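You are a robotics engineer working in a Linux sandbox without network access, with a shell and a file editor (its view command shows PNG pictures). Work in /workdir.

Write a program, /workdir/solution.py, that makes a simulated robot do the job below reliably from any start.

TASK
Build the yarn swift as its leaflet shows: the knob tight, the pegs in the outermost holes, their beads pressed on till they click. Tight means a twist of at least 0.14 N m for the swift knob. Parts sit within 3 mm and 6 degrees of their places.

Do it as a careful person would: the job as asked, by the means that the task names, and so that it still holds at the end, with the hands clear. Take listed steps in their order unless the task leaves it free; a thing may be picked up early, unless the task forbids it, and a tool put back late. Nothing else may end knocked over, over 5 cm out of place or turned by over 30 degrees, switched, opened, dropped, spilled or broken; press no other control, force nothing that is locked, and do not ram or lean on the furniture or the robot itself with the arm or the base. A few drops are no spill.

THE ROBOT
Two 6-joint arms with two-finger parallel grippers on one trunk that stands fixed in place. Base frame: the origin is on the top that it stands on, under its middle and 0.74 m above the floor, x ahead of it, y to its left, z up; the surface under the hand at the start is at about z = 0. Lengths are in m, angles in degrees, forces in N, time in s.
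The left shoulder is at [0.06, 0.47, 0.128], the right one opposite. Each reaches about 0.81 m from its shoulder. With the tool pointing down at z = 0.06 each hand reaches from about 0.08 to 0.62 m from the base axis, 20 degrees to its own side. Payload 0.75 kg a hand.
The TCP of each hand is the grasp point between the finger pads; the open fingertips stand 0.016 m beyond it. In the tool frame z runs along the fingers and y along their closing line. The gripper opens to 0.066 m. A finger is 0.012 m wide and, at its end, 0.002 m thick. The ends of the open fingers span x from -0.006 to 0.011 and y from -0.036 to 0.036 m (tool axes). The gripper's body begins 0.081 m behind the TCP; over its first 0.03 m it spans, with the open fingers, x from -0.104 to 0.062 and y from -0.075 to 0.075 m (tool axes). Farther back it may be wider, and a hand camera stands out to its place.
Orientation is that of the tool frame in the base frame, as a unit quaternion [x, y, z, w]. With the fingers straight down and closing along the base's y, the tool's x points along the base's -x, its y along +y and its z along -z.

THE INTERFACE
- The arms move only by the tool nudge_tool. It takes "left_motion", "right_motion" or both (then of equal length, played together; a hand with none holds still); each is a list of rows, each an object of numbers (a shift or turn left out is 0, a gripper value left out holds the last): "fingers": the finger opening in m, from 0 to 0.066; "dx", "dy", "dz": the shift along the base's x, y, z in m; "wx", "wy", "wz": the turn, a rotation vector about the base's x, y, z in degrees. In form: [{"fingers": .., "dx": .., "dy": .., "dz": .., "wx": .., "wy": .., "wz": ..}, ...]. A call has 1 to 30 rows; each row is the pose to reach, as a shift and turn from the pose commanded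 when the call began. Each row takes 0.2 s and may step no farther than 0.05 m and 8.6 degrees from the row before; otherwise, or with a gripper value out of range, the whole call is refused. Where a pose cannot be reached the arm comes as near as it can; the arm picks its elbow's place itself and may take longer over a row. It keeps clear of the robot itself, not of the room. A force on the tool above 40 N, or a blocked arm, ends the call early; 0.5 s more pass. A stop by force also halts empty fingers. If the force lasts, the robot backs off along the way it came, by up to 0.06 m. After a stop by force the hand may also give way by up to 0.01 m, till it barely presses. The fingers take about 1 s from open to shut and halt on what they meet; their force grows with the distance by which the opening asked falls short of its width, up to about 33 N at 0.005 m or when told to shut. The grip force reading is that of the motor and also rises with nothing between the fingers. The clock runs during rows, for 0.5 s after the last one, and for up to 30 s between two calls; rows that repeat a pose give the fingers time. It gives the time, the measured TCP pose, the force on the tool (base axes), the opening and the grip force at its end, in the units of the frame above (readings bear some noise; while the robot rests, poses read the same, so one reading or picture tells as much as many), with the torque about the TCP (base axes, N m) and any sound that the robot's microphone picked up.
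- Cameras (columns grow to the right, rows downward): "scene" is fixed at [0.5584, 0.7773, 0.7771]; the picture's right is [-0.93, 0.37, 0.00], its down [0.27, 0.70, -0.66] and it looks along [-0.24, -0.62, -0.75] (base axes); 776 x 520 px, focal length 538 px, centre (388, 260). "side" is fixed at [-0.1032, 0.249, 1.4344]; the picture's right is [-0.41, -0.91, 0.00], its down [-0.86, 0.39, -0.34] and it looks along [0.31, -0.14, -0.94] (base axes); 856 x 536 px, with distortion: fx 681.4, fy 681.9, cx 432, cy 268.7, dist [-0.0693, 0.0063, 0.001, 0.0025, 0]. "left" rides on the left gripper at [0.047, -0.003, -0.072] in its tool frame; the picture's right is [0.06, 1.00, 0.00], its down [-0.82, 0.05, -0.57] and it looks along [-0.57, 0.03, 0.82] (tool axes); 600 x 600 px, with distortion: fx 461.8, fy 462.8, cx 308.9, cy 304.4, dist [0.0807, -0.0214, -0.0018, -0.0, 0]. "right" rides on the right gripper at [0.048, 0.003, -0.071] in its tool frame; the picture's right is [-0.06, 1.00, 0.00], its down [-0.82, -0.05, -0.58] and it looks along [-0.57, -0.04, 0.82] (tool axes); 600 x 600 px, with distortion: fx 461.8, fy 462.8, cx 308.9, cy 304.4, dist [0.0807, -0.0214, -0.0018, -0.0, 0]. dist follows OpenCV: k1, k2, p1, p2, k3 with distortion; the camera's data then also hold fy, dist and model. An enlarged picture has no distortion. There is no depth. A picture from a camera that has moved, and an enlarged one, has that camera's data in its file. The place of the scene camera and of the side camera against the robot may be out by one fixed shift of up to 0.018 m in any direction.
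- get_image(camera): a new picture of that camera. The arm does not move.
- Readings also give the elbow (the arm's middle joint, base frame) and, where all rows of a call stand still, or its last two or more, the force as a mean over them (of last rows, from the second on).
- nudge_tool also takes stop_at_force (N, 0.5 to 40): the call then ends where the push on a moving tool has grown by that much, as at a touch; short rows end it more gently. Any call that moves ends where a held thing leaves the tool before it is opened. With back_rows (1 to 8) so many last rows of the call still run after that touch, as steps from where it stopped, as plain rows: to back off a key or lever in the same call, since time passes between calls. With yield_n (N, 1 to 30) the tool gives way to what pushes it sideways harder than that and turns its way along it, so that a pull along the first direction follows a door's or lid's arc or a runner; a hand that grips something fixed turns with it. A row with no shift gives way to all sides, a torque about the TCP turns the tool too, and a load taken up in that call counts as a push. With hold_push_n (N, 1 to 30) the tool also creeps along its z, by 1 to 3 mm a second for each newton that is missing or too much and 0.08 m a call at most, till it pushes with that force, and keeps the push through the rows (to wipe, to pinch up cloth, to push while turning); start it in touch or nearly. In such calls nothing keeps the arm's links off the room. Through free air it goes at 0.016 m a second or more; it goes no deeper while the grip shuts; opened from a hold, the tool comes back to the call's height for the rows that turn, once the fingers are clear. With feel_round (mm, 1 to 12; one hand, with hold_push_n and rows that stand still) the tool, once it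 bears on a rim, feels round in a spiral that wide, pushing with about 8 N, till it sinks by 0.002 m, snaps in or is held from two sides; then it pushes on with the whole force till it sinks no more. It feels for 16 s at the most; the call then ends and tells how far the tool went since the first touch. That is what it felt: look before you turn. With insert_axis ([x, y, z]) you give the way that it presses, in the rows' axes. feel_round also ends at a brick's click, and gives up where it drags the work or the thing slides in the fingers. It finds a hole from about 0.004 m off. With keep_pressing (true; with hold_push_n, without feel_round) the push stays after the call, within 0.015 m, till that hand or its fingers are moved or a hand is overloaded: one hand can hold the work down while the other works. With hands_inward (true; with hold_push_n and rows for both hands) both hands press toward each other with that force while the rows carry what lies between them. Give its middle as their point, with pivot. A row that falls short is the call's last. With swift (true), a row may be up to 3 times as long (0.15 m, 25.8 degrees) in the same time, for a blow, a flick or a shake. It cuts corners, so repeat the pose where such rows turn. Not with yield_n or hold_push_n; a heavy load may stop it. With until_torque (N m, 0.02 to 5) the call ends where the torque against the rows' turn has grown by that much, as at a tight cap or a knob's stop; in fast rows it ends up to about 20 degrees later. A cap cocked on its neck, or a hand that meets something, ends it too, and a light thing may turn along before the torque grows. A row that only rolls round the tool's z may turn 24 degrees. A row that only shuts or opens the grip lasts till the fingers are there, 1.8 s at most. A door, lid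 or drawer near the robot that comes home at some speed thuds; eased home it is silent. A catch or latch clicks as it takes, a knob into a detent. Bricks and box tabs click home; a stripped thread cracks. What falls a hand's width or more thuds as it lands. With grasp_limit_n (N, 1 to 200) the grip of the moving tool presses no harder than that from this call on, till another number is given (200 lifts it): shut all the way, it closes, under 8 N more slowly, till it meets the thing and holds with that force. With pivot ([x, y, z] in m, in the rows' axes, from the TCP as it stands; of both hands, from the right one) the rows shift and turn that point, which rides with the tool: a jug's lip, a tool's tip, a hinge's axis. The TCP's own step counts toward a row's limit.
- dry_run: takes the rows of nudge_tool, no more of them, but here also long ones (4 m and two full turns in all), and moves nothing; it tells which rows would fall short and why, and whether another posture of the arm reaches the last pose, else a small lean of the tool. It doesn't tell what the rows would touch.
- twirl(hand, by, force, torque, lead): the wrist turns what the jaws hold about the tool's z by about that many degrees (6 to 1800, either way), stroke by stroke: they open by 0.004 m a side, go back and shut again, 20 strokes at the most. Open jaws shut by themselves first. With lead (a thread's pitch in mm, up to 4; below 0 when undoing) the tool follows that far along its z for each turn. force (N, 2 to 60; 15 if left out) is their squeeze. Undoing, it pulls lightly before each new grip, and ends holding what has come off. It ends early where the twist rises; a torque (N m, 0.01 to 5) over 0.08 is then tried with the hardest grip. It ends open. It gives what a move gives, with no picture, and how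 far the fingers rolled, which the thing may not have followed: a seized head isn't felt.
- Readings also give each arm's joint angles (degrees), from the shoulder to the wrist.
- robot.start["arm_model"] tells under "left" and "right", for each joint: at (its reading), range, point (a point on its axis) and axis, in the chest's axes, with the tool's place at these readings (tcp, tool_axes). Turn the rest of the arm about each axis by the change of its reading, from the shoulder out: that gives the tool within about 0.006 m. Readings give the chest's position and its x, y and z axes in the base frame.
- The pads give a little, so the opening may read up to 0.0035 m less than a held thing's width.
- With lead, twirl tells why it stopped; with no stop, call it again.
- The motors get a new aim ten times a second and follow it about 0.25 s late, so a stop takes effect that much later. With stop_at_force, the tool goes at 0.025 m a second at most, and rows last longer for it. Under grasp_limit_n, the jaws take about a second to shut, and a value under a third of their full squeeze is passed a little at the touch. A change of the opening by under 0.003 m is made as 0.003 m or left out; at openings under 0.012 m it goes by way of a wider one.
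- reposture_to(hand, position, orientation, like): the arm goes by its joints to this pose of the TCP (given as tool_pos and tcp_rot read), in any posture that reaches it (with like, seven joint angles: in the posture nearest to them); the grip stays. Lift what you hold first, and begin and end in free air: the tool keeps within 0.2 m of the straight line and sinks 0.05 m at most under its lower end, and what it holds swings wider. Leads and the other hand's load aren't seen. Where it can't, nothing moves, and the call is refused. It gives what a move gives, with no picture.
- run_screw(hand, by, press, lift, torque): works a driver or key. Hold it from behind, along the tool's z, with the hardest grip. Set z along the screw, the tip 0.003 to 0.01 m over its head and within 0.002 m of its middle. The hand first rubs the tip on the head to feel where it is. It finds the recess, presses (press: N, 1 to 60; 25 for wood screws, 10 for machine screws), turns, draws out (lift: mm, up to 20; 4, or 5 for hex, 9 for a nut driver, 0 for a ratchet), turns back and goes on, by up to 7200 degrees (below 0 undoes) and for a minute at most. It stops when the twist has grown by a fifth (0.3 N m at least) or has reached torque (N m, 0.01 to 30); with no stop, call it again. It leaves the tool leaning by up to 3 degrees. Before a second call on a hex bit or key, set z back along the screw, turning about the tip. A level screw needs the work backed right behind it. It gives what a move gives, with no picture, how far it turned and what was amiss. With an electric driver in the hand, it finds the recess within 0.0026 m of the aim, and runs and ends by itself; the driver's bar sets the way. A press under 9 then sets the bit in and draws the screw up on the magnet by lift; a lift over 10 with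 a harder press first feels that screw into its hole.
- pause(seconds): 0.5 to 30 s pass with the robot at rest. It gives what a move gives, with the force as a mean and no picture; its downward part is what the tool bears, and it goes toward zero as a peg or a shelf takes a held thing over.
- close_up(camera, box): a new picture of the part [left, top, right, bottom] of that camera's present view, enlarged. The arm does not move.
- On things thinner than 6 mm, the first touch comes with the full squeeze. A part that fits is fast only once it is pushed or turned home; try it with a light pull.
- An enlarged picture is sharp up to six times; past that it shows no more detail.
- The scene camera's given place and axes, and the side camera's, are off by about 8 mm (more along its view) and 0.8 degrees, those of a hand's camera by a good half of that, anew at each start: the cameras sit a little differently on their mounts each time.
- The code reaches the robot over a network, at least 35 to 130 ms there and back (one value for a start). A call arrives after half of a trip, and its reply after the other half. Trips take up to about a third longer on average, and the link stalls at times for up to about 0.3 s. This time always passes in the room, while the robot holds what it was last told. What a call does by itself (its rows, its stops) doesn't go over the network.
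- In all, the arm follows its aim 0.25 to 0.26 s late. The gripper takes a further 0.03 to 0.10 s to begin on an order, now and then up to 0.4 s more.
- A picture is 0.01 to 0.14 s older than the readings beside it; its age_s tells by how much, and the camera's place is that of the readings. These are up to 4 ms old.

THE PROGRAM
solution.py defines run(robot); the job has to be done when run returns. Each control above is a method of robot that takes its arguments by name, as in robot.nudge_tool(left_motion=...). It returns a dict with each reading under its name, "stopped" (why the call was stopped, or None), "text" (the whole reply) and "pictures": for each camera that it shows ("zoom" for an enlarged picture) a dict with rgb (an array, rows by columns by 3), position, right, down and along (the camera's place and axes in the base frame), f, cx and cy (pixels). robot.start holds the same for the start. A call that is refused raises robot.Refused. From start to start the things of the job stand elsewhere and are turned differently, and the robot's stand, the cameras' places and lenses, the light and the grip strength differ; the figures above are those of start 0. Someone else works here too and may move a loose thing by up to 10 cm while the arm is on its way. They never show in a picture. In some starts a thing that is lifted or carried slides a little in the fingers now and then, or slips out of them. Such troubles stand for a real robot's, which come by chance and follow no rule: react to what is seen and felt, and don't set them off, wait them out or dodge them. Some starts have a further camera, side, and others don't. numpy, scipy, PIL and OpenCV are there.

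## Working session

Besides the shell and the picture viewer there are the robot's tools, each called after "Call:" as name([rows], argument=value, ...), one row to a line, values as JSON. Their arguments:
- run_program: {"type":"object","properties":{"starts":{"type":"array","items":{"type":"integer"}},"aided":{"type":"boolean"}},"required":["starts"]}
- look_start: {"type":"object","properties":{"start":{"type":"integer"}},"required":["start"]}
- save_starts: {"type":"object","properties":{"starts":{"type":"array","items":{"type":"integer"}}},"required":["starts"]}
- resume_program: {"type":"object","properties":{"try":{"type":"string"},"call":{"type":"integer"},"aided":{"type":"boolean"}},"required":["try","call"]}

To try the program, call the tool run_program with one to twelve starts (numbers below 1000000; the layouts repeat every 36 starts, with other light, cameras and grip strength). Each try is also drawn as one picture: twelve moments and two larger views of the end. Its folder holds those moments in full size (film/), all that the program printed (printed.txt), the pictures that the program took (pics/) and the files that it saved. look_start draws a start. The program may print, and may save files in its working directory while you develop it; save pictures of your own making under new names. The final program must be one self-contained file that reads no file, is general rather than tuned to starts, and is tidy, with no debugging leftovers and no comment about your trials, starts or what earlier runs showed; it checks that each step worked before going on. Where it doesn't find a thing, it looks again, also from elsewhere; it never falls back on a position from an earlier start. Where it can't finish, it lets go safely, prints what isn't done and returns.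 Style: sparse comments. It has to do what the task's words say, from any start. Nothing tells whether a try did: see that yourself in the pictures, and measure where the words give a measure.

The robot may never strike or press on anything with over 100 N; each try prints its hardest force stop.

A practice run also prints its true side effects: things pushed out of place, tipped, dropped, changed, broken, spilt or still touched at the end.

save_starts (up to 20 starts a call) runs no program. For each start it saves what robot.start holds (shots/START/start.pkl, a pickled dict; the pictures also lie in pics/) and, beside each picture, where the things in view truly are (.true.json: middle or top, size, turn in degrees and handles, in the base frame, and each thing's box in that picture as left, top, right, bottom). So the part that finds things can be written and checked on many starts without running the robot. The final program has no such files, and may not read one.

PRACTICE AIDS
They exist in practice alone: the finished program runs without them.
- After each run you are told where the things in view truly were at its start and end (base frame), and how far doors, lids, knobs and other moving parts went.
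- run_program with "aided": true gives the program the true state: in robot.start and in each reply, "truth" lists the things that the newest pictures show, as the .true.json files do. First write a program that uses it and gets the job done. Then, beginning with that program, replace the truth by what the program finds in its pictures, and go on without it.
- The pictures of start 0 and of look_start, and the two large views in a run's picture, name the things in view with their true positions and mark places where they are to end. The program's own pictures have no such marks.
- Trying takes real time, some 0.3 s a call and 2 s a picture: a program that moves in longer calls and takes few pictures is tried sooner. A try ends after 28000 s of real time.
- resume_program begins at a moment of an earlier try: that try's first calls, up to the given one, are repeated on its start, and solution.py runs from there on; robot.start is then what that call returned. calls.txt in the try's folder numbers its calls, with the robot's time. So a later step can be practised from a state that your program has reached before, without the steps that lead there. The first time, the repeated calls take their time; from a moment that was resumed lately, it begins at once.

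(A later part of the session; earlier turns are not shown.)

```bash
cd /workdir && cat src/d_find.py src/e_plan.py
```

```text
class Table:
    """The table from above: where it is bare, and where the leaflets and the wall stand."""
    CELL = .005

    def __init__(self, views):
        self.cells = np.moveaxis(np.mgrid[-.1:.8:self.CELL, -.7:.7:self.CELL, 0:1][..., 0], 0, -1)
        bare, white, count = np.zeros((3, *self.cells.shape[:2]))
        for view in views:
            u = view.project(self.cells)
            seen = view.at(view.free, u) & (norm(self.cells - view.p) < 3 * view.p[2])
            bare = np.maximum(bare, seen * view.share('table', u))
            white, count = white + seen * view.share('white', u), count + seen
        bare = cv2.morphologyEx(np.uint8(bare > .6), cv2.MORPH_OPEN, np.ones((3, 3)))
        paper = cv2.blur((white / np.maximum(count, 1) > .3) * 1., (7, 7)) > .3
        paper = np.uint8(paper & (bare == 0) & (self.cells[..., 0] > .33))
        paper = cv2.morphologyEx(paper, cv2.MORPH_OPEN, np.ones((7, 15)))
        self.depth = np.cumsum(np.maximum.accumulate(paper), axis=0) * self.CELL
        _, labels, stats, _ = cv2.connectedComponentsWithStats(bare & (self.depth == 0))
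        top = cv2.findNonZero(np.uint8(labels == 1 + stats[1:, 4].argmax()))
        self.top = cv2.fillConvexPoly(np.zeros_like(bare), cv2.convexHull(top), 1) & (self.depth < .012)
        self.room = cv2.distanceTransform(self.top, cv2.DIST_L2, 5) * self.CELL
        self.bare = bare > 0

    def at(self, image, X):
        i = np.rint((X - self.cells[0, 0])[..., :2] / self.CELL).astype(int)
        i = np.clip(i, 0, np.array(image.shape) - 1)
        return image[i[..., 0], i[..., 1]]

    def balls(self, parts):
        """The leaning leaflets, and whatever else covers the table apart from these parts."""
        depth, cells = self.depth[::2, ::4], self.cells[::2, ::4]
        slope = (depth > 0) & (depth < .2)
        leaflets = np.c_[cells[slope][:, :2] + [.008, 0], depth[slope] * 1.37 - .006, np.full(slope.sum(), .01)]
        covered = (self.top > 0) & ~self.bare & (self.depth == 0)
        for part in parts:
            half = part.R[:, 0] * (part.shape.radius - .014) * part.is_bar
            reach = .028 if part.is_bar else part.shape.radius + .014
            covered &= (segment_distance(self.cells, part.p - half, part.p + half) > reach) | (part.kind == 'peg')
        covered = cv2.erode(np.uint8(covered), np.ones((3, 3)))
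        cells = self.cells[::2, ::2][cv2.dilate(covered, np.ones((2, 2)))[::2, ::2] > 0]
        return np.vstack([leaflets, np.c_[cells + .013 * UP, np.full(len(cells), .007)]])


def merit(views, part, others=()):
    """Fits a part that stands on the table; tells from 0 to 1 how well its edges and colours agree."""
    views = [view for view in views if len(view.outline(part, others)[0]) >= 8]
    if not views:
        return 0
    swing = 3 * (part.is_bar or part.fallen() and part.kind != 'bead')
    edges = fit(views, [part], [.004, .004, 0, 0, 0, swing], others, part.middle(), reaches=(6, 4, 3, 2)[not swing:])
    colours = sorted(view.match(part, np.zeros((1, 3)), others)[0] for view in views)
    return edges * max(np.mean(colours[len(colours) // 2:]), 0)


def peaks(places, scores, floor, apart):
    out = []
    for i in np.argsort(-scores):
        if scores[i] < floor:
            break
        if all(norm(places[i] - places[j]) > apart for j in out):
            out.append(i)
    return out


def round_places(views, models, table):
    """Likely places of a part that rests as one of these models does at the origin."""
    model, cells = models[0], np.mgrid[-.1:.75:.0025, -.7:.7:.0025, 0:1].reshape(3, -1).T
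    cells = cells[table.at(table.room, cells) > 0]
    inner = cells + UP * (.012 if model.kind == 'foot' else model.middle()[2] * 1.2)
    total = np.zeros((len(models), len(cells)))
    for view in views:
        coloured = cv2.dilate(view.classes[..., list(COLOURS).index(model.shape.colour)], np.ones((9, 9))) * view.free
        likely = np.flatnonzero((view.at(coloured, view.project(inner)) > 150) & (norm(cells - view.p) < .7))
        tiles = np.floor(cells[likely] / .08) @ [100, 1, 0]
        for tile in np.unique(tiles):
            members = likely[tiles == tile]
            middle = cells[members].mean(0)
            total[:, members] += np.maximum([view.match(m.moved(middle), cells[members] - middle) for m in models], 0) ** 2
    return [models[total[:, i].argmax()].moved(cells[i]) for i in peaks(cells, total.max(0), .2, .02)[:12]]


def bar_places(views, kind, table):
    shape, X = SHAPES[kind], table.cells + UP * Bar.height
    colours, total = 0, 1e-3
    for view in views:
        u = view.project(X)
        weight = view.at(view.free, u) * view.p[2] ** 4 / norm(X - view.p) ** 6
        colours, total = colours + weight * [view.share(shape.band, u), view.share('wood', u)], total + weight
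    band, wood = np.float32(colours / total * table.top)
    around, scores, yaws = grid(.171, table.CELL).reshape(69, 69, 3).transpose(1, 0, 2), [], np.arange(0, 180, 2)
    for yaw in yaws:
        x, y, _ = np.moveaxis(abs(around @ rot_z(yaw)), -1, 0)
        on, banded = (x < shape.radius) & (y < shape.width / 2), (x > Bar.BAND[0]) & (x < Bar.BAND[1])
        scores.append(np.prod([cv2.filter2D(image, -1, np.float32(mask / mask.sum()))
                               for image, mask in ((band, on & banded), (wood, on & ~banded))], axis=0).ravel())
    cells, scores = table.cells.reshape(-1, 3), np.array(scores)
    places = [Part(kind, cells[i], rot_z(yaws[scores[:, i].argmax()])) for i in peaks(cells, scores.max(0), .08, .05)[:3]]
    for place in places:
        fit(views, [place], [.005, .005, 0, 0, 0, 3], reaches=(10, 7))
    return places


def detect(views, wanted, table, known=(), fallen=False):
    """Finds the wanted number of each kind of part on the table, apart from the known ones."""
    places = []
    for kind in sorted(set(wanted) | ({'bead', 'collar'} if {'bead', 'collar'} & set(wanted) else set())):
        model = Part(kind, .009 * UP * (kind == 'peg'))
        places += bar_places(views, kind, table) if model.is_bar else round_places(views, [model], table)
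        if fallen and kind in wanted and kind not in ('foot', 'bead') and not model.is_bar:
            places += round_places(views, [copy(model).lay(0, toward, 90) for toward in range(0, 180, 10)], table)
    for place in places:
        place.score = merit(views, place, known)
    taken = []
    for place in sorted(places, key=lambda place: -place.score):
        if place.score > .18 and all(norm((place.middle() - other.middle())[:2]) > .015 or other.p[2] > .03
                                     for other in [*known, *taken]):
            taken.append(place)
    return [place for kind, count in wanted.items() for place in [t for t in taken if t.kind == kind][:count]]


def find_bore(views, part, others):
    """The direction in which the views show the dark bore of a bead or of the knob, or None."""
    is_bead = part.kind == 'bead'
    ways = unit(np.random.default_rng(0).normal(size=(4000, 3))) if is_bead else np.array([part.R[:, 2], -part.R[:, 2]])
    across = unit(np.cross(ways, [.3, .9, .1]))
    around = np.array([np.cos(a) * across + np.sin(a) * np.cross(ways, across) for a in np.arange(12) * np.pi / 6])
    scores = np.zeros(len(ways))
    for view in views:
        seen = copy(part)
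        if merit([view], seen, others) < .2:
            continue
        centres = seen.middle() + ways * part.shape.height / 2
        light = np.log(cv2.GaussianBlur(view.rgb.max(2), (0, 0), 1) + 10.)
        inner, outer = (view.at(light, view.project(X)) for X in (centres + .0028 * around, centres + .006 * around))
        facing = (unit(view.p - centres) * ways).sum(1)
        darkness = np.percentile(outer, 25, axis=0) - np.percentile(inner, 75, axis=0)
        scores += np.maximum(darkness, 0) * (facing > .35) * view.sees(centres)
    trace('bore', part, score=scores.max(), way=ways[scores.argmax()] / 1000)
    return ways[scores.argmax()] if scores.max() > .25 else None


def end_for_end(part):
    return copy(part).shift(part.middle(), np.r_[0, 0, 0, 0, 0, 180])


def relocate(views, parts, reach, others=(), step=.0015):
    """Shifts parts that stand on the table to where their colours fit best."""
    shifts = grid(reach, step)
    scores = sum(view.match(part, shifts, [*parts, *others]) for view in views for part in parts)
    best = shifts[np.argmax(scores - .1 * norm(shifts) / reach)]
    for part in parts:
        part.p = part.p + best


def likeliest(views, guesses, shifts, count, others=()):
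    """The few guesses whose colours fit best, each moved by its best shift."""
    scores = np.array([sum(view.match(guess, shifts, others) for view in views) - 2 * norm(shifts) for guess in guesses])
    return [guesses[i].moved(shifts[scores[i].argmax()]) for i in np.argsort(-scores.max(1))[:count]]


def fit_load(view, part):
    """Fits the part that the camera's own hand holds, however it has slid; returns the share of its outline met."""
    view, (p, R), shape = view.between_fingers(), view.arm.pose(), part.shape
    pads, long = p + R[:, 2] * part.hold.bite, part.is_bar or shape.height > .04

    def held(guess):
        middle = guess.world(UP * np.clip(guess.local(pads)[2], 0, shape.height))
        ahead, across, along = (middle - pads) @ R
        return abs(across) < .005 and abs(ahead - .002) < shape.radius + .002 and -.012 < along < .008

    def refine(guess, lean, reaches):
        guess, lean = copy(guess), lean * (part.kind != 'bead')
        fit([view], [guess], [.003, .001 + lean / 3000, .003, lean, lean, part.is_bar], (), pads, R, reaches)
        met = fit([view], [guess], [.002, .001, .002, long, 2 * long, part.is_bar], (), pads, R, (4, 3, 2, 2))
        return met * held(guess) - .08 * (lean > 0 and not long), guess

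    slid, = likeliest([view], [part], grid(.008, .001, R.T[::2]), 1)
    fits = [refine(part, 0, ()), refine(slid, 0, (12, 8, 5)), refine(slid, 3, (14, 9, 6, 4))]
    fits += [refine(guess, 3, (25, 18, 12, 8, 5)) for guess in (part, slid) if long]
    if max(met for met, _ in fits) < shape.plain + .1 * long:
        guesses = [copy(part).shift(pads, np.r_[0, 0, 0, angles]).shift(pads, np.r_[depth * R[:, 2], 0, 0, 0])
                   for angles in grid(30 * (part.kind != 'bead'), 7.5, R.T[:2]) for depth in np.arange(-.01, shape.height, .01)]
        guesses = likeliest([view], [part, *filter(held, guesses)], grid(.007, .003, R.T), 16)
        fits += [(met - .05, guess) for met, guess in (refine(guess, 6, (25, 18, 12, 8, 5)) for guess in guesses)]
    met, best = max(fits, key=lambda entry: entry[0])
    part.p, part.R = best.p, best.R
    return met

Placing = namedtuple('Placing', 'cost p R')
Plan = namedtuple('Plan', 'cost arm p R offset')
NOWHERE = Placing(np.inf, None, None)
ANY_TURN, RISES, PITCHES = range(0, 360, 15), (0, .02, .045), (0, -10, -20, -30, -40, 15, 30)


def opening_for(part):
    return min(part.hold.width + .022, OPEN)


def tips_below(point, R):
    """How far the fingertips reach below a point of the hand."""
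    return max(R[2] @ (point - (x, 0, .016)) for x in (-.004, .008))


def hover(R):
    """How far above a part the hand can be and still have it in the picture."""
    return .028 if R[2, 0] < -.6 else .045


def best_of(plans):
    return min((plan for plan in plans if plan.cost < np.inf), key=lambda plan: plan.cost, default=None)


class Scene:
    """What stands where, and how the arms get at it."""
    POLE = np.vstack([ball_ring(.03 * UP, .032, .02), ball_line(.06 * UP, .1 * UP, .037, 3),
                      ball_line(.12 * UP, [-.06, 0, .5], .03, 14)])

    def __init__(self, arms):
        self.arms, self.loose, self.swift = arms, [], []
        self.table, self.fixed, self.helper = None, self.POLE, None

    def other(self, arm):
        return self.arms[1 - self.arms.index(arm)]

    def obstacles(self, arm=None, without=()):
        """Balls around all things, and around the other arm if one is named."""
        held = [a.load for a in self.arms]
        balls = [part.balls() for part in self.loose + self.swift if part not in without and part not in held and not part.lost]
        return np.vstack([self.fixed, *balls, *([self.other(arm).balls()] if arm else [])])

    def upward(self, arm, q, height):
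        p, R = arm.pose(q)
        if height < p[2] + .002:
            return [q]
        inward = unit((arm.shoulder - p) * FLAT)
        tops = p * FLAT + height * UP + np.arange(0, .15, .006)[:, None] * inward
        return arm.line(q, next((top for top in tops if arm.solve(top, R)[2] > arm.LOW[2] + 3), tops[0]))

    def route(self, arm, start, goal, gap):
        """The lowest clear way up, across and down, or None."""
        balls, loaded = self.obstacles(arm), arm.load is not None

        def room(q):
            return min(arm.clearance(q, g, balls, loaded) for g in {gap, arm.gap()})

        def lowest(q):
            return arm.point(arm.offset if loaded else .016 * UP, q)[2]

        for margin, graze in (.022, .002), (.012, .002), (.004, .008):
            for height in np.arange(min(arm.pose(start)[0][2], arm.pose(goal)[0][2]), .37, .015):
                up, down = self.upward(arm, start, height), self.upward(arm, goal, height)
                across = np.linspace(up[-1], down[-1], int(abs(up[-1] - down[-1]).max() / 2.5) + 2)
                if (all(arm.slack(q) > -2 and lowest(q) > .03 and room(q) > margin for q in across) and
                        all(min(map(room, leg)) > min(room(leg[0]) - graze, .003) for leg in (up, down))):
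                    return [leg for leg in (up, list(across), down[::-1]) if len(leg) > 1]
        return None

    def rest_pose(self, arm):
        return arm.solve(arm.shoulder * FLAT + .2 * heading(10 * arm.side) + .3 * UP, tool_axes(10 * arm.side))

    def rests(self, arm):
        return norm(arm.pose()[0] - arm.pose(self.rest_pose(arm))[0]) < .04

    def travel(self, arm, goal, fingers=None):
        other = self.other(arm)
        if other is not self.helper and other.load is None and not self.rests(other):
            self.park(other)
        self.drive(arm, goal, fingers)

    def park(self, arm):
        self.drive(arm, self.rest_pose(arm))

    def drive(self, arm, goal, fingers=None):
        if arm.name in arm.link.adrift:
            arm.sync()
        gap, start = arm.gap() if fingers is None else fingers, arm.joints()
        legs = self.route(arm, start, goal, gap)
        for via in [] if legs else [self.rest_pose(arm) + np.eye(6)[5] * roll for roll in (0, 90, -90)]:
            halves = self.route(arm, start, via, gap), self.route(arm, via, goal, gap)
            if all(halves):
                legs = halves[0] + halves[1]
                break
        if not legs:
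            raise Failed(f'no clear way for the {arm.name} arm')
        arm.follow(legs, fingers=fingers)

    def placing(self, arm, X, offset, R, gap, balls, turns=ANY_TURN, rises=RISES, roll=0):
        """The best of these turns about the vertical for a hand whose point at offset is to be at X."""
        best = NOWHERE
        for angle in turns:
            S = rot_z(angle) @ R
            way = [arm.solve(X - S @ offset + rise * UP, S) for rise in rises]
            slack = min(map(arm.slack, way))
            if slack <= 0:
                continue
            cost = 4 / (slack + 2) + ((way[0][5] - roll) / 130) ** 2 + abs(way[0][3]) / 40
            if cost < best.cost:
                room = min(arm.clearance(q, gap, balls) for q in way)
                cost += (.01 / room) ** 2 if room > .001 else np.inf
                best = min(best, Placing(cost, X - S @ offset, S), key=lambda placing: placing.cost)
        return best

    def grasp(self, arm, part, pitch, turns, balls):
        """The best of these turns for taking a part with the hand so pitched."""
        R, touch = tool_axes(0, pitch), np.array([.002 * (part.kind != 'knob'), 0, part.hold.bite])
        X = part.world(UP * part.hold.height)
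        X[2] = max(X[2], tips_below(touch, R) + .0015)
        cost, p, R = self.placing(arm, X, touch, R, opening_for(part), balls, turns)
        return Plan(cost + abs(pitch) / 12, arm, p, R, None if R is None else (part.p - p) @ R)

    def plan(self, part, balls, target=None, arms=None, rises=RISES, pitches=PITCHES):
        """The best arm and grip to take a standing part from among the balls and bring it to a target, or None."""
        plans, there = [], self.obstacles(without=[part, *self.swift])
        turns = bearing(part.R[:, 0]) + np.array([0, 180]) if part.is_bar else ANY_TURN
        for arm in arms or self.arms:
            for pitch in pitches:
                if any(plan.cost < abs(pitch) / 12 for plan in plans):
                    continue
                plan = self.grasp(arm, part, pitch, turns, balls)
                if plan.cost < np.inf and target is not None:
                    placing = self.placing(arm, target, plan.offset, tool_axes(0, pitch), opening_for(part), there, rises=rises)
                    plan = plan._replace(cost=plan.cost + placing.cost)
                plans.append(plan)
        return best_of(plans)

    def plan_turn(self, part, arms):
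        """A grip for a fallen part from which the hand can turn it as far upright as may be, or None."""
        balls, tilt, plans = self.obstacles(without=[part]), tilt_of(part.R), []
        for arm, pitch, side in product(arms, range(-50, 41, 10), (1, -1)):
            swing = (50 - pitch) * (side < 0) if part.kind == 'peg' else 45 + side * (pitch + 5)
            swing = swing if part.kind == 'bead' else 90 * (swing >= 90)
            plan = self.grasp(arm, part, pitch, ANY_TURN if tilt > 170 else [bearing(side * part.R[:, 2])], balls)
            plans.append(plan._replace(cost=plan.cost + max(tilt - swing, 0) / 6))
        return best_of(plans)

    def resting(self, arm, spot, tilt):
        """Where the hand rests its load on a spot; one that stays tilted points sideways, to be taken again."""
        axis = tool_axes(0) @ arm.load_axes[:, 2]
        part = copy(arm.load).lay(spot, bearing(axis), tilt)
        R = align(axis, part.R[:, 2]) @ tool_axes(0)
        X = spot + UP * max(part.middle()[2], tips_below(arm.middle(), R) + .001)
        sideways = bearing(spot - arm.shoulder) - bearing(axis) + np.r_[60:121:15, 240:301:15]
        return self.placing(arm, X, arm.middle(), R, opening_for(part), self.obstacles(arm), sideways if tilt else ANY_TURN)

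    def viewpoint(self, arm, X, aside=0, pitch=0, distance=.26):
        """Joints from which the camera sees X, about as far away and aside from the arm's plane as asked."""
        balls, sight = self.obstacles(), rot_y(-20) @ UP
        choices = [(abs(a - aside) / 30 + abs(b - pitch) / 15 + abs(d - distance) / .06, a, b, d)
                   for a in range(-150, 151, 15) for b in range(-40, 21, 10) for d in np.arange(.14, .43, .04)]
        for _, a, b, d in sorted(choices):
            R = tool_axes(bearing(X - arm.shoulder) + a * arm.side, b)
            p = X - R @ (arm.mount[0] + d * sight)
            q = arm.solve(p, R)
            if arm.slack(q) > 3 and (p[2] > .06 and arm.clearance(q, OPEN, balls) > .025 if self.table else
                                     p[2] > .19 and .08 < p[0] < .46):
                return q
        raise Failed('no place to look from')
```

```bash
cd /workdir && sed -n 1,420p src/f_job.py
```

```text
SPINDLE_TOP, SPINDLE_STEP, PIN = .1177, .106, .008
SWEEP, GRIP_ON_ARM, PLAY = .165, .06, 2.7
# How far above their seats some parts are let go.
LET_GO = {'column': .013, 'orange arm': .0105, 'knob': .0076}


class Job(Scene):
    # Bearing from the shoulder, distance, height and pitch of the hand for the views over the table.
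    OVERVIEWS = (10, .16, .3, 0), (68, .16, .3, 0), (86, .28, .3, -8), (55, .27, .32, -15), (22, .3, .3, -8)
    FOOT_VIEWS = (-60, -10, .3), (0, -35, .36), (60, -20, .26), (110, 10, .3), (0, 5, .26)

    def __init__(self, robot):
        self.link = Link(robot)
        super().__init__([Arm(self.link, 'right'), Arm(self.link, 'left')])
        self.foot, self.pegs, self.beads, self.clicked = None, {}, {}, set()

    def find(self, kind, parts=None):
        return [part for part in (self.loose if parts is None else parts) if part.kind == kind]

    def cross(self):
        return [part for part in self.swift if part.is_bar or part.kind in ('peg', 'bead')]

    def look(self, arm):
        other = self.other(arm)
        p, R = other.pose()
        screens = [np.array(np.meshgrid(*zip(*box))).reshape(3, -1).T @ R.T + p for box in zip(*hand_boxes(other.gap()))]
        arm.carry()
        return View(arm, self.link.call('get_image', camera=arm.name)['pictures'][arm.name], screens)

    def look_at(self, arm, X, *wishes):
        self.travel(arm, self.viewpoint(arm, X, *wishes), OPEN)
        return self.look(arm)

    def overviews(self, arm):
        views = []
        for angle, distance, height, pitch in self.OVERVIEWS:
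            p = arm.shoulder * FLAT + distance * heading(angle * arm.side) + height * UP
            self.travel(arm, arm.solve(p, tool_axes(angle * arm.side, pitch)), OPEN)
            views.append(self.look(arm))
        return views

    def survey(self):
        """Calibrates both arms on the foot, then maps the table and finds the parts."""
        views, sightings, waiting = [], [], []
        for arm in self.arms:
            views += self.overviews(arm)
            sightings += [(view, spot_foot(view)) for view in views[-len(self.OVERVIEWS):]]
            waiting.append(arm)
            while waiting and any(foot for _, foot in sightings):
                arm = waiting.pop()
                for wishes in self.FOOT_VIEWS:
                    middle = np.median([foot.p for _, foot in sightings if foot], axis=0) * FLAT
                    views.append(self.look_at(arm, middle, *wishes))
                    sightings.append((views[-1], spot_foot(views[-1])))
        if waiting:
            raise Failed('the foot was not found')
        self.foot = calibrate_roughly(self.arms, [(view, foot) for view, foot in sightings if foot])
        calibrate(self.arms, views, [self.foot], (5, 3, 2))
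        self.table = Table(views)
        self.swift, self.loose = [self.foot], detect(views, KIT, self.table, [self.foot])
        calibrate(self.arms, views, self.swift + self.loose, (4, 3, 2, 2))
        self.fixed = np.vstack([self.POLE, self.table.balls(self.swift + self.loose)])
        for arm in self.arms:
            arm.table_colour = np.median([view.table for view in views if view.arm is arm], axis=0)

    def confirm(self, view, part):
        """Whether the view shows the part about where it was; updates its place."""
        others, guesses = [other for other in self.loose + self.swift if other is not part], [copy(part)]
        if part.kind == 'peg' and not part.fallen():
            scores = [fit([view], guesses, [.002, .002, 0, 0, 0, 0], others, reaches=(9, 6, 4, 3, 2)) - .2]
        else:
            relocate([view], guesses, .009, others)
            if part.kind == 'peg':
                guesses.append(end_for_end(guesses[0]))
            scores = [merit([view], guess, others) - .03 * k for k, guess in enumerate(guesses)]
        best = guesses[np.argmax(scores)]
        trace('confirm', best, score=max(scores), both=np.array(scores) / 1000)
        if max(scores) >= .3:
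            part.p, part.R = best.p, best.R
        return max(scores) >= .3

    def lookouts(self, X):
        arms = [arm for arm in self.arms if arm is not self.helper and arm.load is None]
        return sorted(arms, key=lambda arm: abs(norm((arm.shoulder - X) * FLAT) - .3))

    def search(self, part):
        """Finds a part that is not where it was, standing or fallen, looking from farther and farther off."""
        spot, arms = part.middle() * FLAT, self.lookouts(part.p)
        known, views = [other for other in self.loose + self.swift if other is not part], []
        for aside in 0, 60, -60, None, None:
            if aside is None:
                views += self.overviews(arms.pop(0)) if arms else []
            else:
                views.append(self.look_at(arms[0], spot, aside, 0, .36))
            for found in detect(views, {part.kind: 1}, self.table, known, True):
                trace('found', found, score=found.score)
                if found.score > .4 and len(views) > part.lost:
                    if found.kind == 'peg' and found.fallen():
                        found = max(found, end_for_end(found), key=lambda guess: merit(views, guess, known))
                    part.p, part.R, part.shape, part.lost = found.p, found.R, found.shape, False
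                    return
        raise Failed(f'the {part.kind} was not found')

    def examine(self, part):
        """Looks all round a bead or the knob for its bore, to learn which way up it lies."""
        arm, spot = self.lookouts(part.p)[0], part.middle()
        views = [self.look_at(arm, spot, aside, -20, .18) for aside in (-110, 0, 110)]
        bore = find_bore(views, part, [other for other in self.loose + self.swift if other is not part])
        part.unsure = bore is None and part.kind == 'bead' and not part.fallen()
        if bore is not None:
            part.lay(spot, bearing(-bore), round(tilt_of(align(UP, -bore))) if abs(bore[2]) < .999 else 180)
        elif part.unsure:
            # A quarter turn brings the bore into sight.
            part.lay(spot, bearing(spot - arm.shoulder) + 90, 90)

    def pick(self, part, make_plan):
        """Takes a part from the table; one that has fallen over is stood up first, apart from a peg."""
        for _ in range(7):
            if part.unsure:
                self.examine(part)
            arm = self.grab(part, lambda: self.plan_turn(part, self.lookouts(part.p)) if part.fallen() else make_plan())
            mountable = part.kind == 'peg' and arm.load_axes[2, 2] < -.5 and arm in self.builders(part, self.foot.p)
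            if mountable or not part.fallen():
                return arm
            arm.rise(.03)
            self.put_down(arm)
        raise Failed(f'the {part.kind} does not stand up')

    def grab(self, part, make_plan):
        """Grips a part as planned, and plans anew whenever it turns out to lie elsewhere."""
        for _ in range(5):
            plan, planned = make_plan(), copy(part)
            if not plan:
                raise Failed(f'the {part.kind} is out of reach')
            arm = plan.arm
            self.travel(arm, arm.solve(plan.p + hover(plan.R) * UP, plan.R), opening_for(part))
            if not self.confirm(self.look(arm), part):
                self.search(part)
            elif norm(part.p - planned.p) < .005:
                break
        else:
            raise Failed(f'the {part.kind} keeps moving')
        R = part.R @ planned.R.T @ plan.R
        pads = plan.offset + plan.R.T @ planned.R[:, 2] * part.hold.height
        X = part.world(UP * part.hold.height)
        arm.move(X + .004 * UP - R @ pads, R)
        arm.settle(pads, X, .001)
        trace('over', part, arm=arm, miss=arm.point(pads) - X, plan=plan)
        if norm(arm.point(pads) - X) > .006:
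            raise Failed(f'the hand does not get down to the {part.kind}')
        if not -.006 < arm.grip(0) - part.hold.width < .002:
            raise Failed(f'the {part.kind} was not gripped')
        arm.take(part)
        if part is not self.foot:
            self.check_load(self.look(arm))
        return arm

    def check_load(self, view):
        """Measures how the load lies in the fingers now."""
        arm, part = view.arm, view.arm.load
        if not arm.holds():
            raise Failed(f'the {part.kind} has slipped out')
        met = fit_load(view, part)
        arm.take(part)
        trace('load', part, arm=arm, met=met)
        if met < .7 * part.shape.plain:
            raise Failed(f'the {part.kind} is not seen in the fingers')

    def release(self, arm, rise):
        part = arm.load
        arm.grip(min(part.hold.width + .014, OPEN))
        arm.load = None
        arm.rise(rise)

    def upright(self, arm, axis=UP):
        """Tool axes, near the present ones, that set the load along an axis."""
        R = arm.pose()[1]
        return align(R @ arm.load_axes[:, 2], axis) @ R

    def put_down(self, arm, *spots):
        """Sets the load on the table, as upright as the hand can turn it."""
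        part, leaning = arm.load, tilt_of(tool_axes(0) @ arm.load_axes)
        tilts = {'bead': [0, *range(30, 181, 15)], 'peg': [90]}.get(part.kind, [0, 90, 180])
        choices = ((self.resting(arm, spot, tilt), spot, tilt) for tilt in tilts if abs(tilt - leaning) < 56
                   for spot in chain(spots, self.spots_for(part, self.foot.p, [arm])))
        placing, spot, tilt = next((choice for choice in choices if choice[0].cost < 8), (NOWHERE, None, None))
        if placing is NOWHERE:
            raise Failed(f'no room to put the {part.kind} down')
        self.travel(arm, arm.solve(placing.p + .03 * UP, placing.R))
        self.check_load(self.look(arm))
        goal = copy(part).lay(spot, bearing(part.R[:, 2]), tilt)
        R = self.upright(arm, goal.R[:, 2])
        X = spot + UP * max(goal.middle()[2], tips_below(arm.middle(), R) + .001)
        arm.move(X + .003 * UP - R @ arm.middle(), R)
        arm.settle(arm.middle(), X - .001 * UP, .003)
        arm.carry()
        trace('put', part, arm=arm, tilt=tilt, cost=placing.cost, miss=part.middle() - X, pitch=180 - tilt_of(R))
        part.lay(part.middle(), bearing(part.R[:, 2 if tilt else 0]), tilt)
        part.unsure |= part.kind == 'bead' and tilt > 0
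        self.release(arm, hover(R))
        if not self.confirm(self.look(arm), part):
            self.search(part)

    def choose_site(self):
        """Where the foot should stand: in reach of both hands, with room for the cross to turn."""
        start, sites = self.foot.p, self.foot.p + grid(.26, .01)
        small = [part for part in self.loose if not part.is_bar and part.kind != 'peg']
        first_peg = min(self.find('peg'), key=lambda peg: norm(peg.p - start * FLAT), default=None)
        balls = self.obstacles(without=[first_peg, *small, *self.swift])
        balls = balls[norm(balls[:, :2] - start[:2]) < .5]
        low, high = balls[balls[:, 2] < .03], balls[abs(balls[:, 2] - .1) < .025 + balls[:, 3]]

        def way(X):
            return segment_distance(X * FLAT, start, sites[:, None])

        sliding = (way(low[:, :3]) - low[:, 3]).min(1) - .065
        turning = (cdist(sites[:, :2], high[:, :2]) - high[:, 3]).min(1) - SWEEP
        reach = {arm: norm((sites - arm.shoulder) * FLAT) for arm in self.arms}
        bars = np.mean([part.p for part in self.loose if part.is_bar], axis=0)
        helper = min(self.arms, key=lambda arm: norm(arm.shoulder - bars))
        cost = (2 * norm(sites - start) + .3 * (norm(sites - start) > 0)
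                + 1000 * np.maximum(min(sliding[len(sites) // 2], .012) - sliding, 0)
                + 300 * np.maximum(.014 - turning, 0) + 15 * np.maximum(.04 - turning, 0)
                + 200 * np.maximum(reach[helper] - .535, 0) + 200 * np.maximum(reach[self.other(helper)] - .61, 0)
                + 10 * np.maximum(np.maximum(*reach.values()) - .52, 0) + .5 * (np.maximum(*reach.values()) > .54)
                + .3 * (way(np.array([part.p for part in small])) < .095).sum(1))
        return sites[cost.argmin()]

    def builders(self, part, site):
        """The arms that may mount a part; pegs and beads need the other one to steady the cross."""
        near = [arm for arm in self.arms if norm((arm.shoulder - site) * FLAT) < .552]
        return near if part.kind == 'knob' else self.arms if part.kind in SEATS else [self.other(arm) for arm in near]

    def plan_mount(self, part, site, balls):
        if part.kind not in SEATS:
            return self.plan(part, balls, None, self.builders(part, site))
        return self.plan(part, balls, site + SPINDLE_TOP * UP, self.builders(part, site),
                         (0, .022, SEATS[part.kind] - SPINDLE_TOP), [0] if part.kind == 'knob' else PITCHES)

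    def handy(self, part, site, stand_in=None):
        """Whether a part is out of the foot's way and can be taken when its turn comes."""
        if norm(site - self.foot.p) > .005 and segment_distance(part.p, self.foot.p, site) < .075 + part.shape.radius:
            return False
        levels = {'column': [], 'ring': [], 'bead': np.arange(.09, .19, .016)}.get(part.kind, [.09])
        if len(levels) and norm(part.p - site) < SWEEP:
            return False
        if part.fallen():
            return False
        gone = [other for other in self.loose if list(KIT).index(other.kind) < list(KIT).index(part.kind)]
        balls = np.vstack([self.obstacles(without=[part, stand_in, *gone, *self.swift]), Part('foot', site).balls(),
                           *[ball_ring(site + z * UP, SWEEP - .005, .012) for z in levels]])
        plan = self.plan_mount(part, site, balls)
        return plan is not None and plan.cost < (4 if stand_in else 9)

    def free_spots(self, part, site):
        """Bare places on the table, off the foot's way, with the roomy ones near the part first."""
        cells = self.table.cells[::4, ::4].reshape(-1, 3)
        cells = cells[self.table.at(self.table.room, cells) > .07]
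        balls = self.obstacles(without=[part])
        balls = balls[balls[:, 2] < .1]
        room = (cdist(cells[:, :2], balls[:, :2]) - balls[:, 3]).min(1)
        reach = np.min([abs(norm((cells - arm.shoulder) * FLAT) - .35) for arm in self.builders(part, site)], axis=0)
        cost = norm(cells - part.p) + 3 * np.maximum(reach - .12, 0) + 6 * np.maximum(.07 + .06 * part.fallen() - room, 0)
        free = (room > .04) & (segment_distance(cells, self.foot.p, site) > .11)
        return cells[free][np.argsort(cost[free])]

    def spots_for(self, part, site, arms):
        """Handy spots to which one of these arms can bring a part, then those where the other hand can take over."""
        def within(arms, spot):
            return any(norm((spot - arm.shoulder) * FLAT) < (.55 if part.kind == 'knob' else .66) for arm in arms)

        def can_bring(spot):
            return arms[0].load is part or part.fallen() or self.plan(part, balls, spot, arms)

        balls, taker = self.obstacles(without=[part]), [self.other(arms[0])]
        spots = [spot for spot in self.free_spots(part, site) if within(arms, spot)]
        outer = [spot for spot in spots if norm(spot - site) > SWEEP + .06 and within(self.builders(part, site), spot)]
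        for spot in outer[:40]:
            if self.handy(Part(part.kind, spot, rot_z(bearing(part.R[:, 0]))), site, part) and can_bring(spot):
                yield spot
        for spot in [spot for spot in spots if len(arms) == 1 and within(taker, spot)][:40]:
            if can_bring(spot) and self.plan(Part(part.kind, spot), balls, None, taker):
                yield spot

    def clear_away(self, part, site):
        def plan(target, arms):
            return self.plan(part, self.obstacles(without=[part]), target, arms)

        reaching = [arm for arm in self.arms if part.fallen() or plan(None, [arm])]
        spot = next(self.spots_for(part, site, reaching), None) if reaching else None
        if spot is None:
            raise Failed(f'the {part.kind} cannot be cleared away')
        trace('away', part, spot=spot)
        arm = self.pick(part, lambda: plan(spot, self.arms))
        arm.rise(.02)
        self.put_down(arm, spot)

    def slide_foot(self, site):
        foot, was = self.foot, self.foot.p.copy()
        arm = self.pick(foot, lambda: self.plan(foot, self.obstacles(without=[foot]), site, rises=(0, .04, .09)))
        if norm(foot.p - was) < .01:
            p, R = arm.pose()
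            for _ in range(3):
                miss = (site - arm.point(arm.offset)) * FLAT
                if norm(miss) > .004:
                    p = p + miss
                    arm.move(p, R, .008)
            arm.relax()
            arm.carry()
            foot.p, foot.R = foot.p * FLAT, np.eye(3)
        self.release(arm, .095)
        if not self.confirm(self.look_at(arm, foot.p), foot):
            self.search(foot)

    def make_room(self):
        """Clears the place where the swift is to stand, and slides the foot there."""
        site = self.choose_site()
        for _ in range(14):
            trace('site', self.foot, site=site)
            movable = [part for part in self.loose if not part.is_bar and part.kind != 'peg']
            awkward = next((part for part in movable if not self.handy(part, site)), None)
            if awkward:
                self.clear_away(awkward, site)
            elif norm(site - self.foot.p) > .005:
                self.slide_foot(site)
                site = self.choose_site()
                site = site if norm(site - self.foot.p) > .015 else self.foot.p
            else:
                return

    def hub(self):
        return self.foot.p + (SEATS['teal arm'] + Bar.height / 2) * UP

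    def cross_yaw(self):
        return bearing(self.find('teal arm', self.swift)[0].R[:, 0])

    def spin(self, parts, angle):
        for part in parts:
            part.shift(self.hub(), np.r_[0, 0, 0, 0, 0, angle])

    def track(self, view, shift=0, swing=0):
        """Updates where the swift stands and how its cross is turned and tipped; tells how well it fits."""
        cross, others = self.cross(), self.loose + self.swift
        post = [part for part in self.swift if part not in cross]
        if shift:
            relocate([view], post, shift, others)
        met = fit([view], post, [.0015, .0015, 0, 0, 0, 0], others)
        if cross:
            bars, was = [part for part in cross if part.is_bar], copy(cross[0])
            back = self.hub() - was.world(Bar.height / 2 * UP)
            for bar in bars:
                bar.p = bar.p + back
            angles, scores = np.arange(-swing, swing + .1, 1.5), []
            for angle in angles:
                self.spin(bars, angle)
                scores.append(sum(view.match(bar, np.zeros((1, 3)))[0] for bar in bars) - abs(angle) / 1000)
                self.spin(bars, -angle)
            self.spin(bars, angles[np.argmax(scores)])
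            met = fit([view], bars, [.0005, .0005, .0004, 1.5, 1.5, 2], others, self.hub(), reaches=(12, 8, 5, 3, 2))
            excess = unit(np.cross(bars[0].R[:, 2], UP)) * max(tilt_of(bars[0].R) - PLAY - .5, 0)
            for bar in bars:
                bar.shift(self.hub(), np.r_[0, 0, 0, excess])
            for part in cross[len(bars):]:
                part.p, part.R = bars[0].world(was.local(part.p)), bars[0].R @ was.R.T @ part.R
        trace('track', self.foot, met=met, cross=cross)
        return met

    def sight(self, arm, needed=.5):
        """Measures the load and the swift in one picture."""
        view = self.look(arm)
        self.check_load(view)
        if self.track(view, 0, 3) < needed and self.track(view, .012, 12) < needed:
            raise Failed('the swift is not where it was')
        return view

    def aim(self, arm, place, depth):
        """Brings the load just over the mouth that lies depth above its place; returns that mouth and the tool axes."""
        X, R = place.world(depth * UP), self.upright(arm, place.R[:, 2])
        if place.kind == 'orange arm':
            R = rot_z(wrap(bearing(place.R[:, 0]) - bearing(R @ arm.load_axes[:, 0]), 180)) @ R
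        arm.move(X + .006 * UP - R @ arm.offset, R, .007)
        arm.settle(arm.offset, X + .004 * UP, .0006, .002)
        trace('aim', arm.load, arm=arm, miss=arm.point(arm.offset) - X, X=X)
        return X, R

    def insert(self, arm, seat, depth, short, tries):
        """Feels the load into a mouth that lies depth above its seat, then slides it to that short of the seat."""
        load = arm.load
        for _ in range(4):
            self.sight(arm)
            if load.kind != 'peg' and (arm.slid() > .012 or tilt_of(load.R) > 14):
                break
            X, R = self.aim(arm, seat(), depth)
            entered = arm.rub(arm.offset, X, tries)
            trace('in' if entered else 'out', load, arm=arm, miss=arm.point(arm.offset) - X, x=R[:2, 0] / 100)
            if entered:
                self.lower(arm, seat().world(short * UP), R, tries)
                self.sight(arm, .25)
                miss = seat().local(load.p) - short * UP
                trace('down', load, miss=miss)
                if max(norm(miss[:2]), miss[2]) < .0035:
                    return seat()
            arm.move(X + .026 * UP - R @ arm.offset, R, .007)
        raise Failed(f'the {load.kind} would not go on')

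    def perch(self, arm, end):
        """Lets a bead down over its pin, without the rubbing that would roll it in the fingers."""
        bead, tip = arm.load, self.tip(end, self.sight(arm))
        depth = arm.offset[2]
        # The picture is least sure along the tool's x.
        for aside in 0, .001, -.001, 0, .0005, -.0005:
            if arm.slid() > .012 or bead.unsure:
                break
            X, R = self.aim(arm, tip.moved(aside * arm.pose()[1][:, 0]), PIN)
            entered = arm.peck(arm.offset, X)
            trace('in' if entered else 'out', bead, arm=arm, miss=arm.point(arm.offset) - X, x=R[:2, 0] / 100)
            if entered:
                self.lower(arm, tip.world(.002 * UP), R, 0)
                self.check_load(self.look(arm))
```

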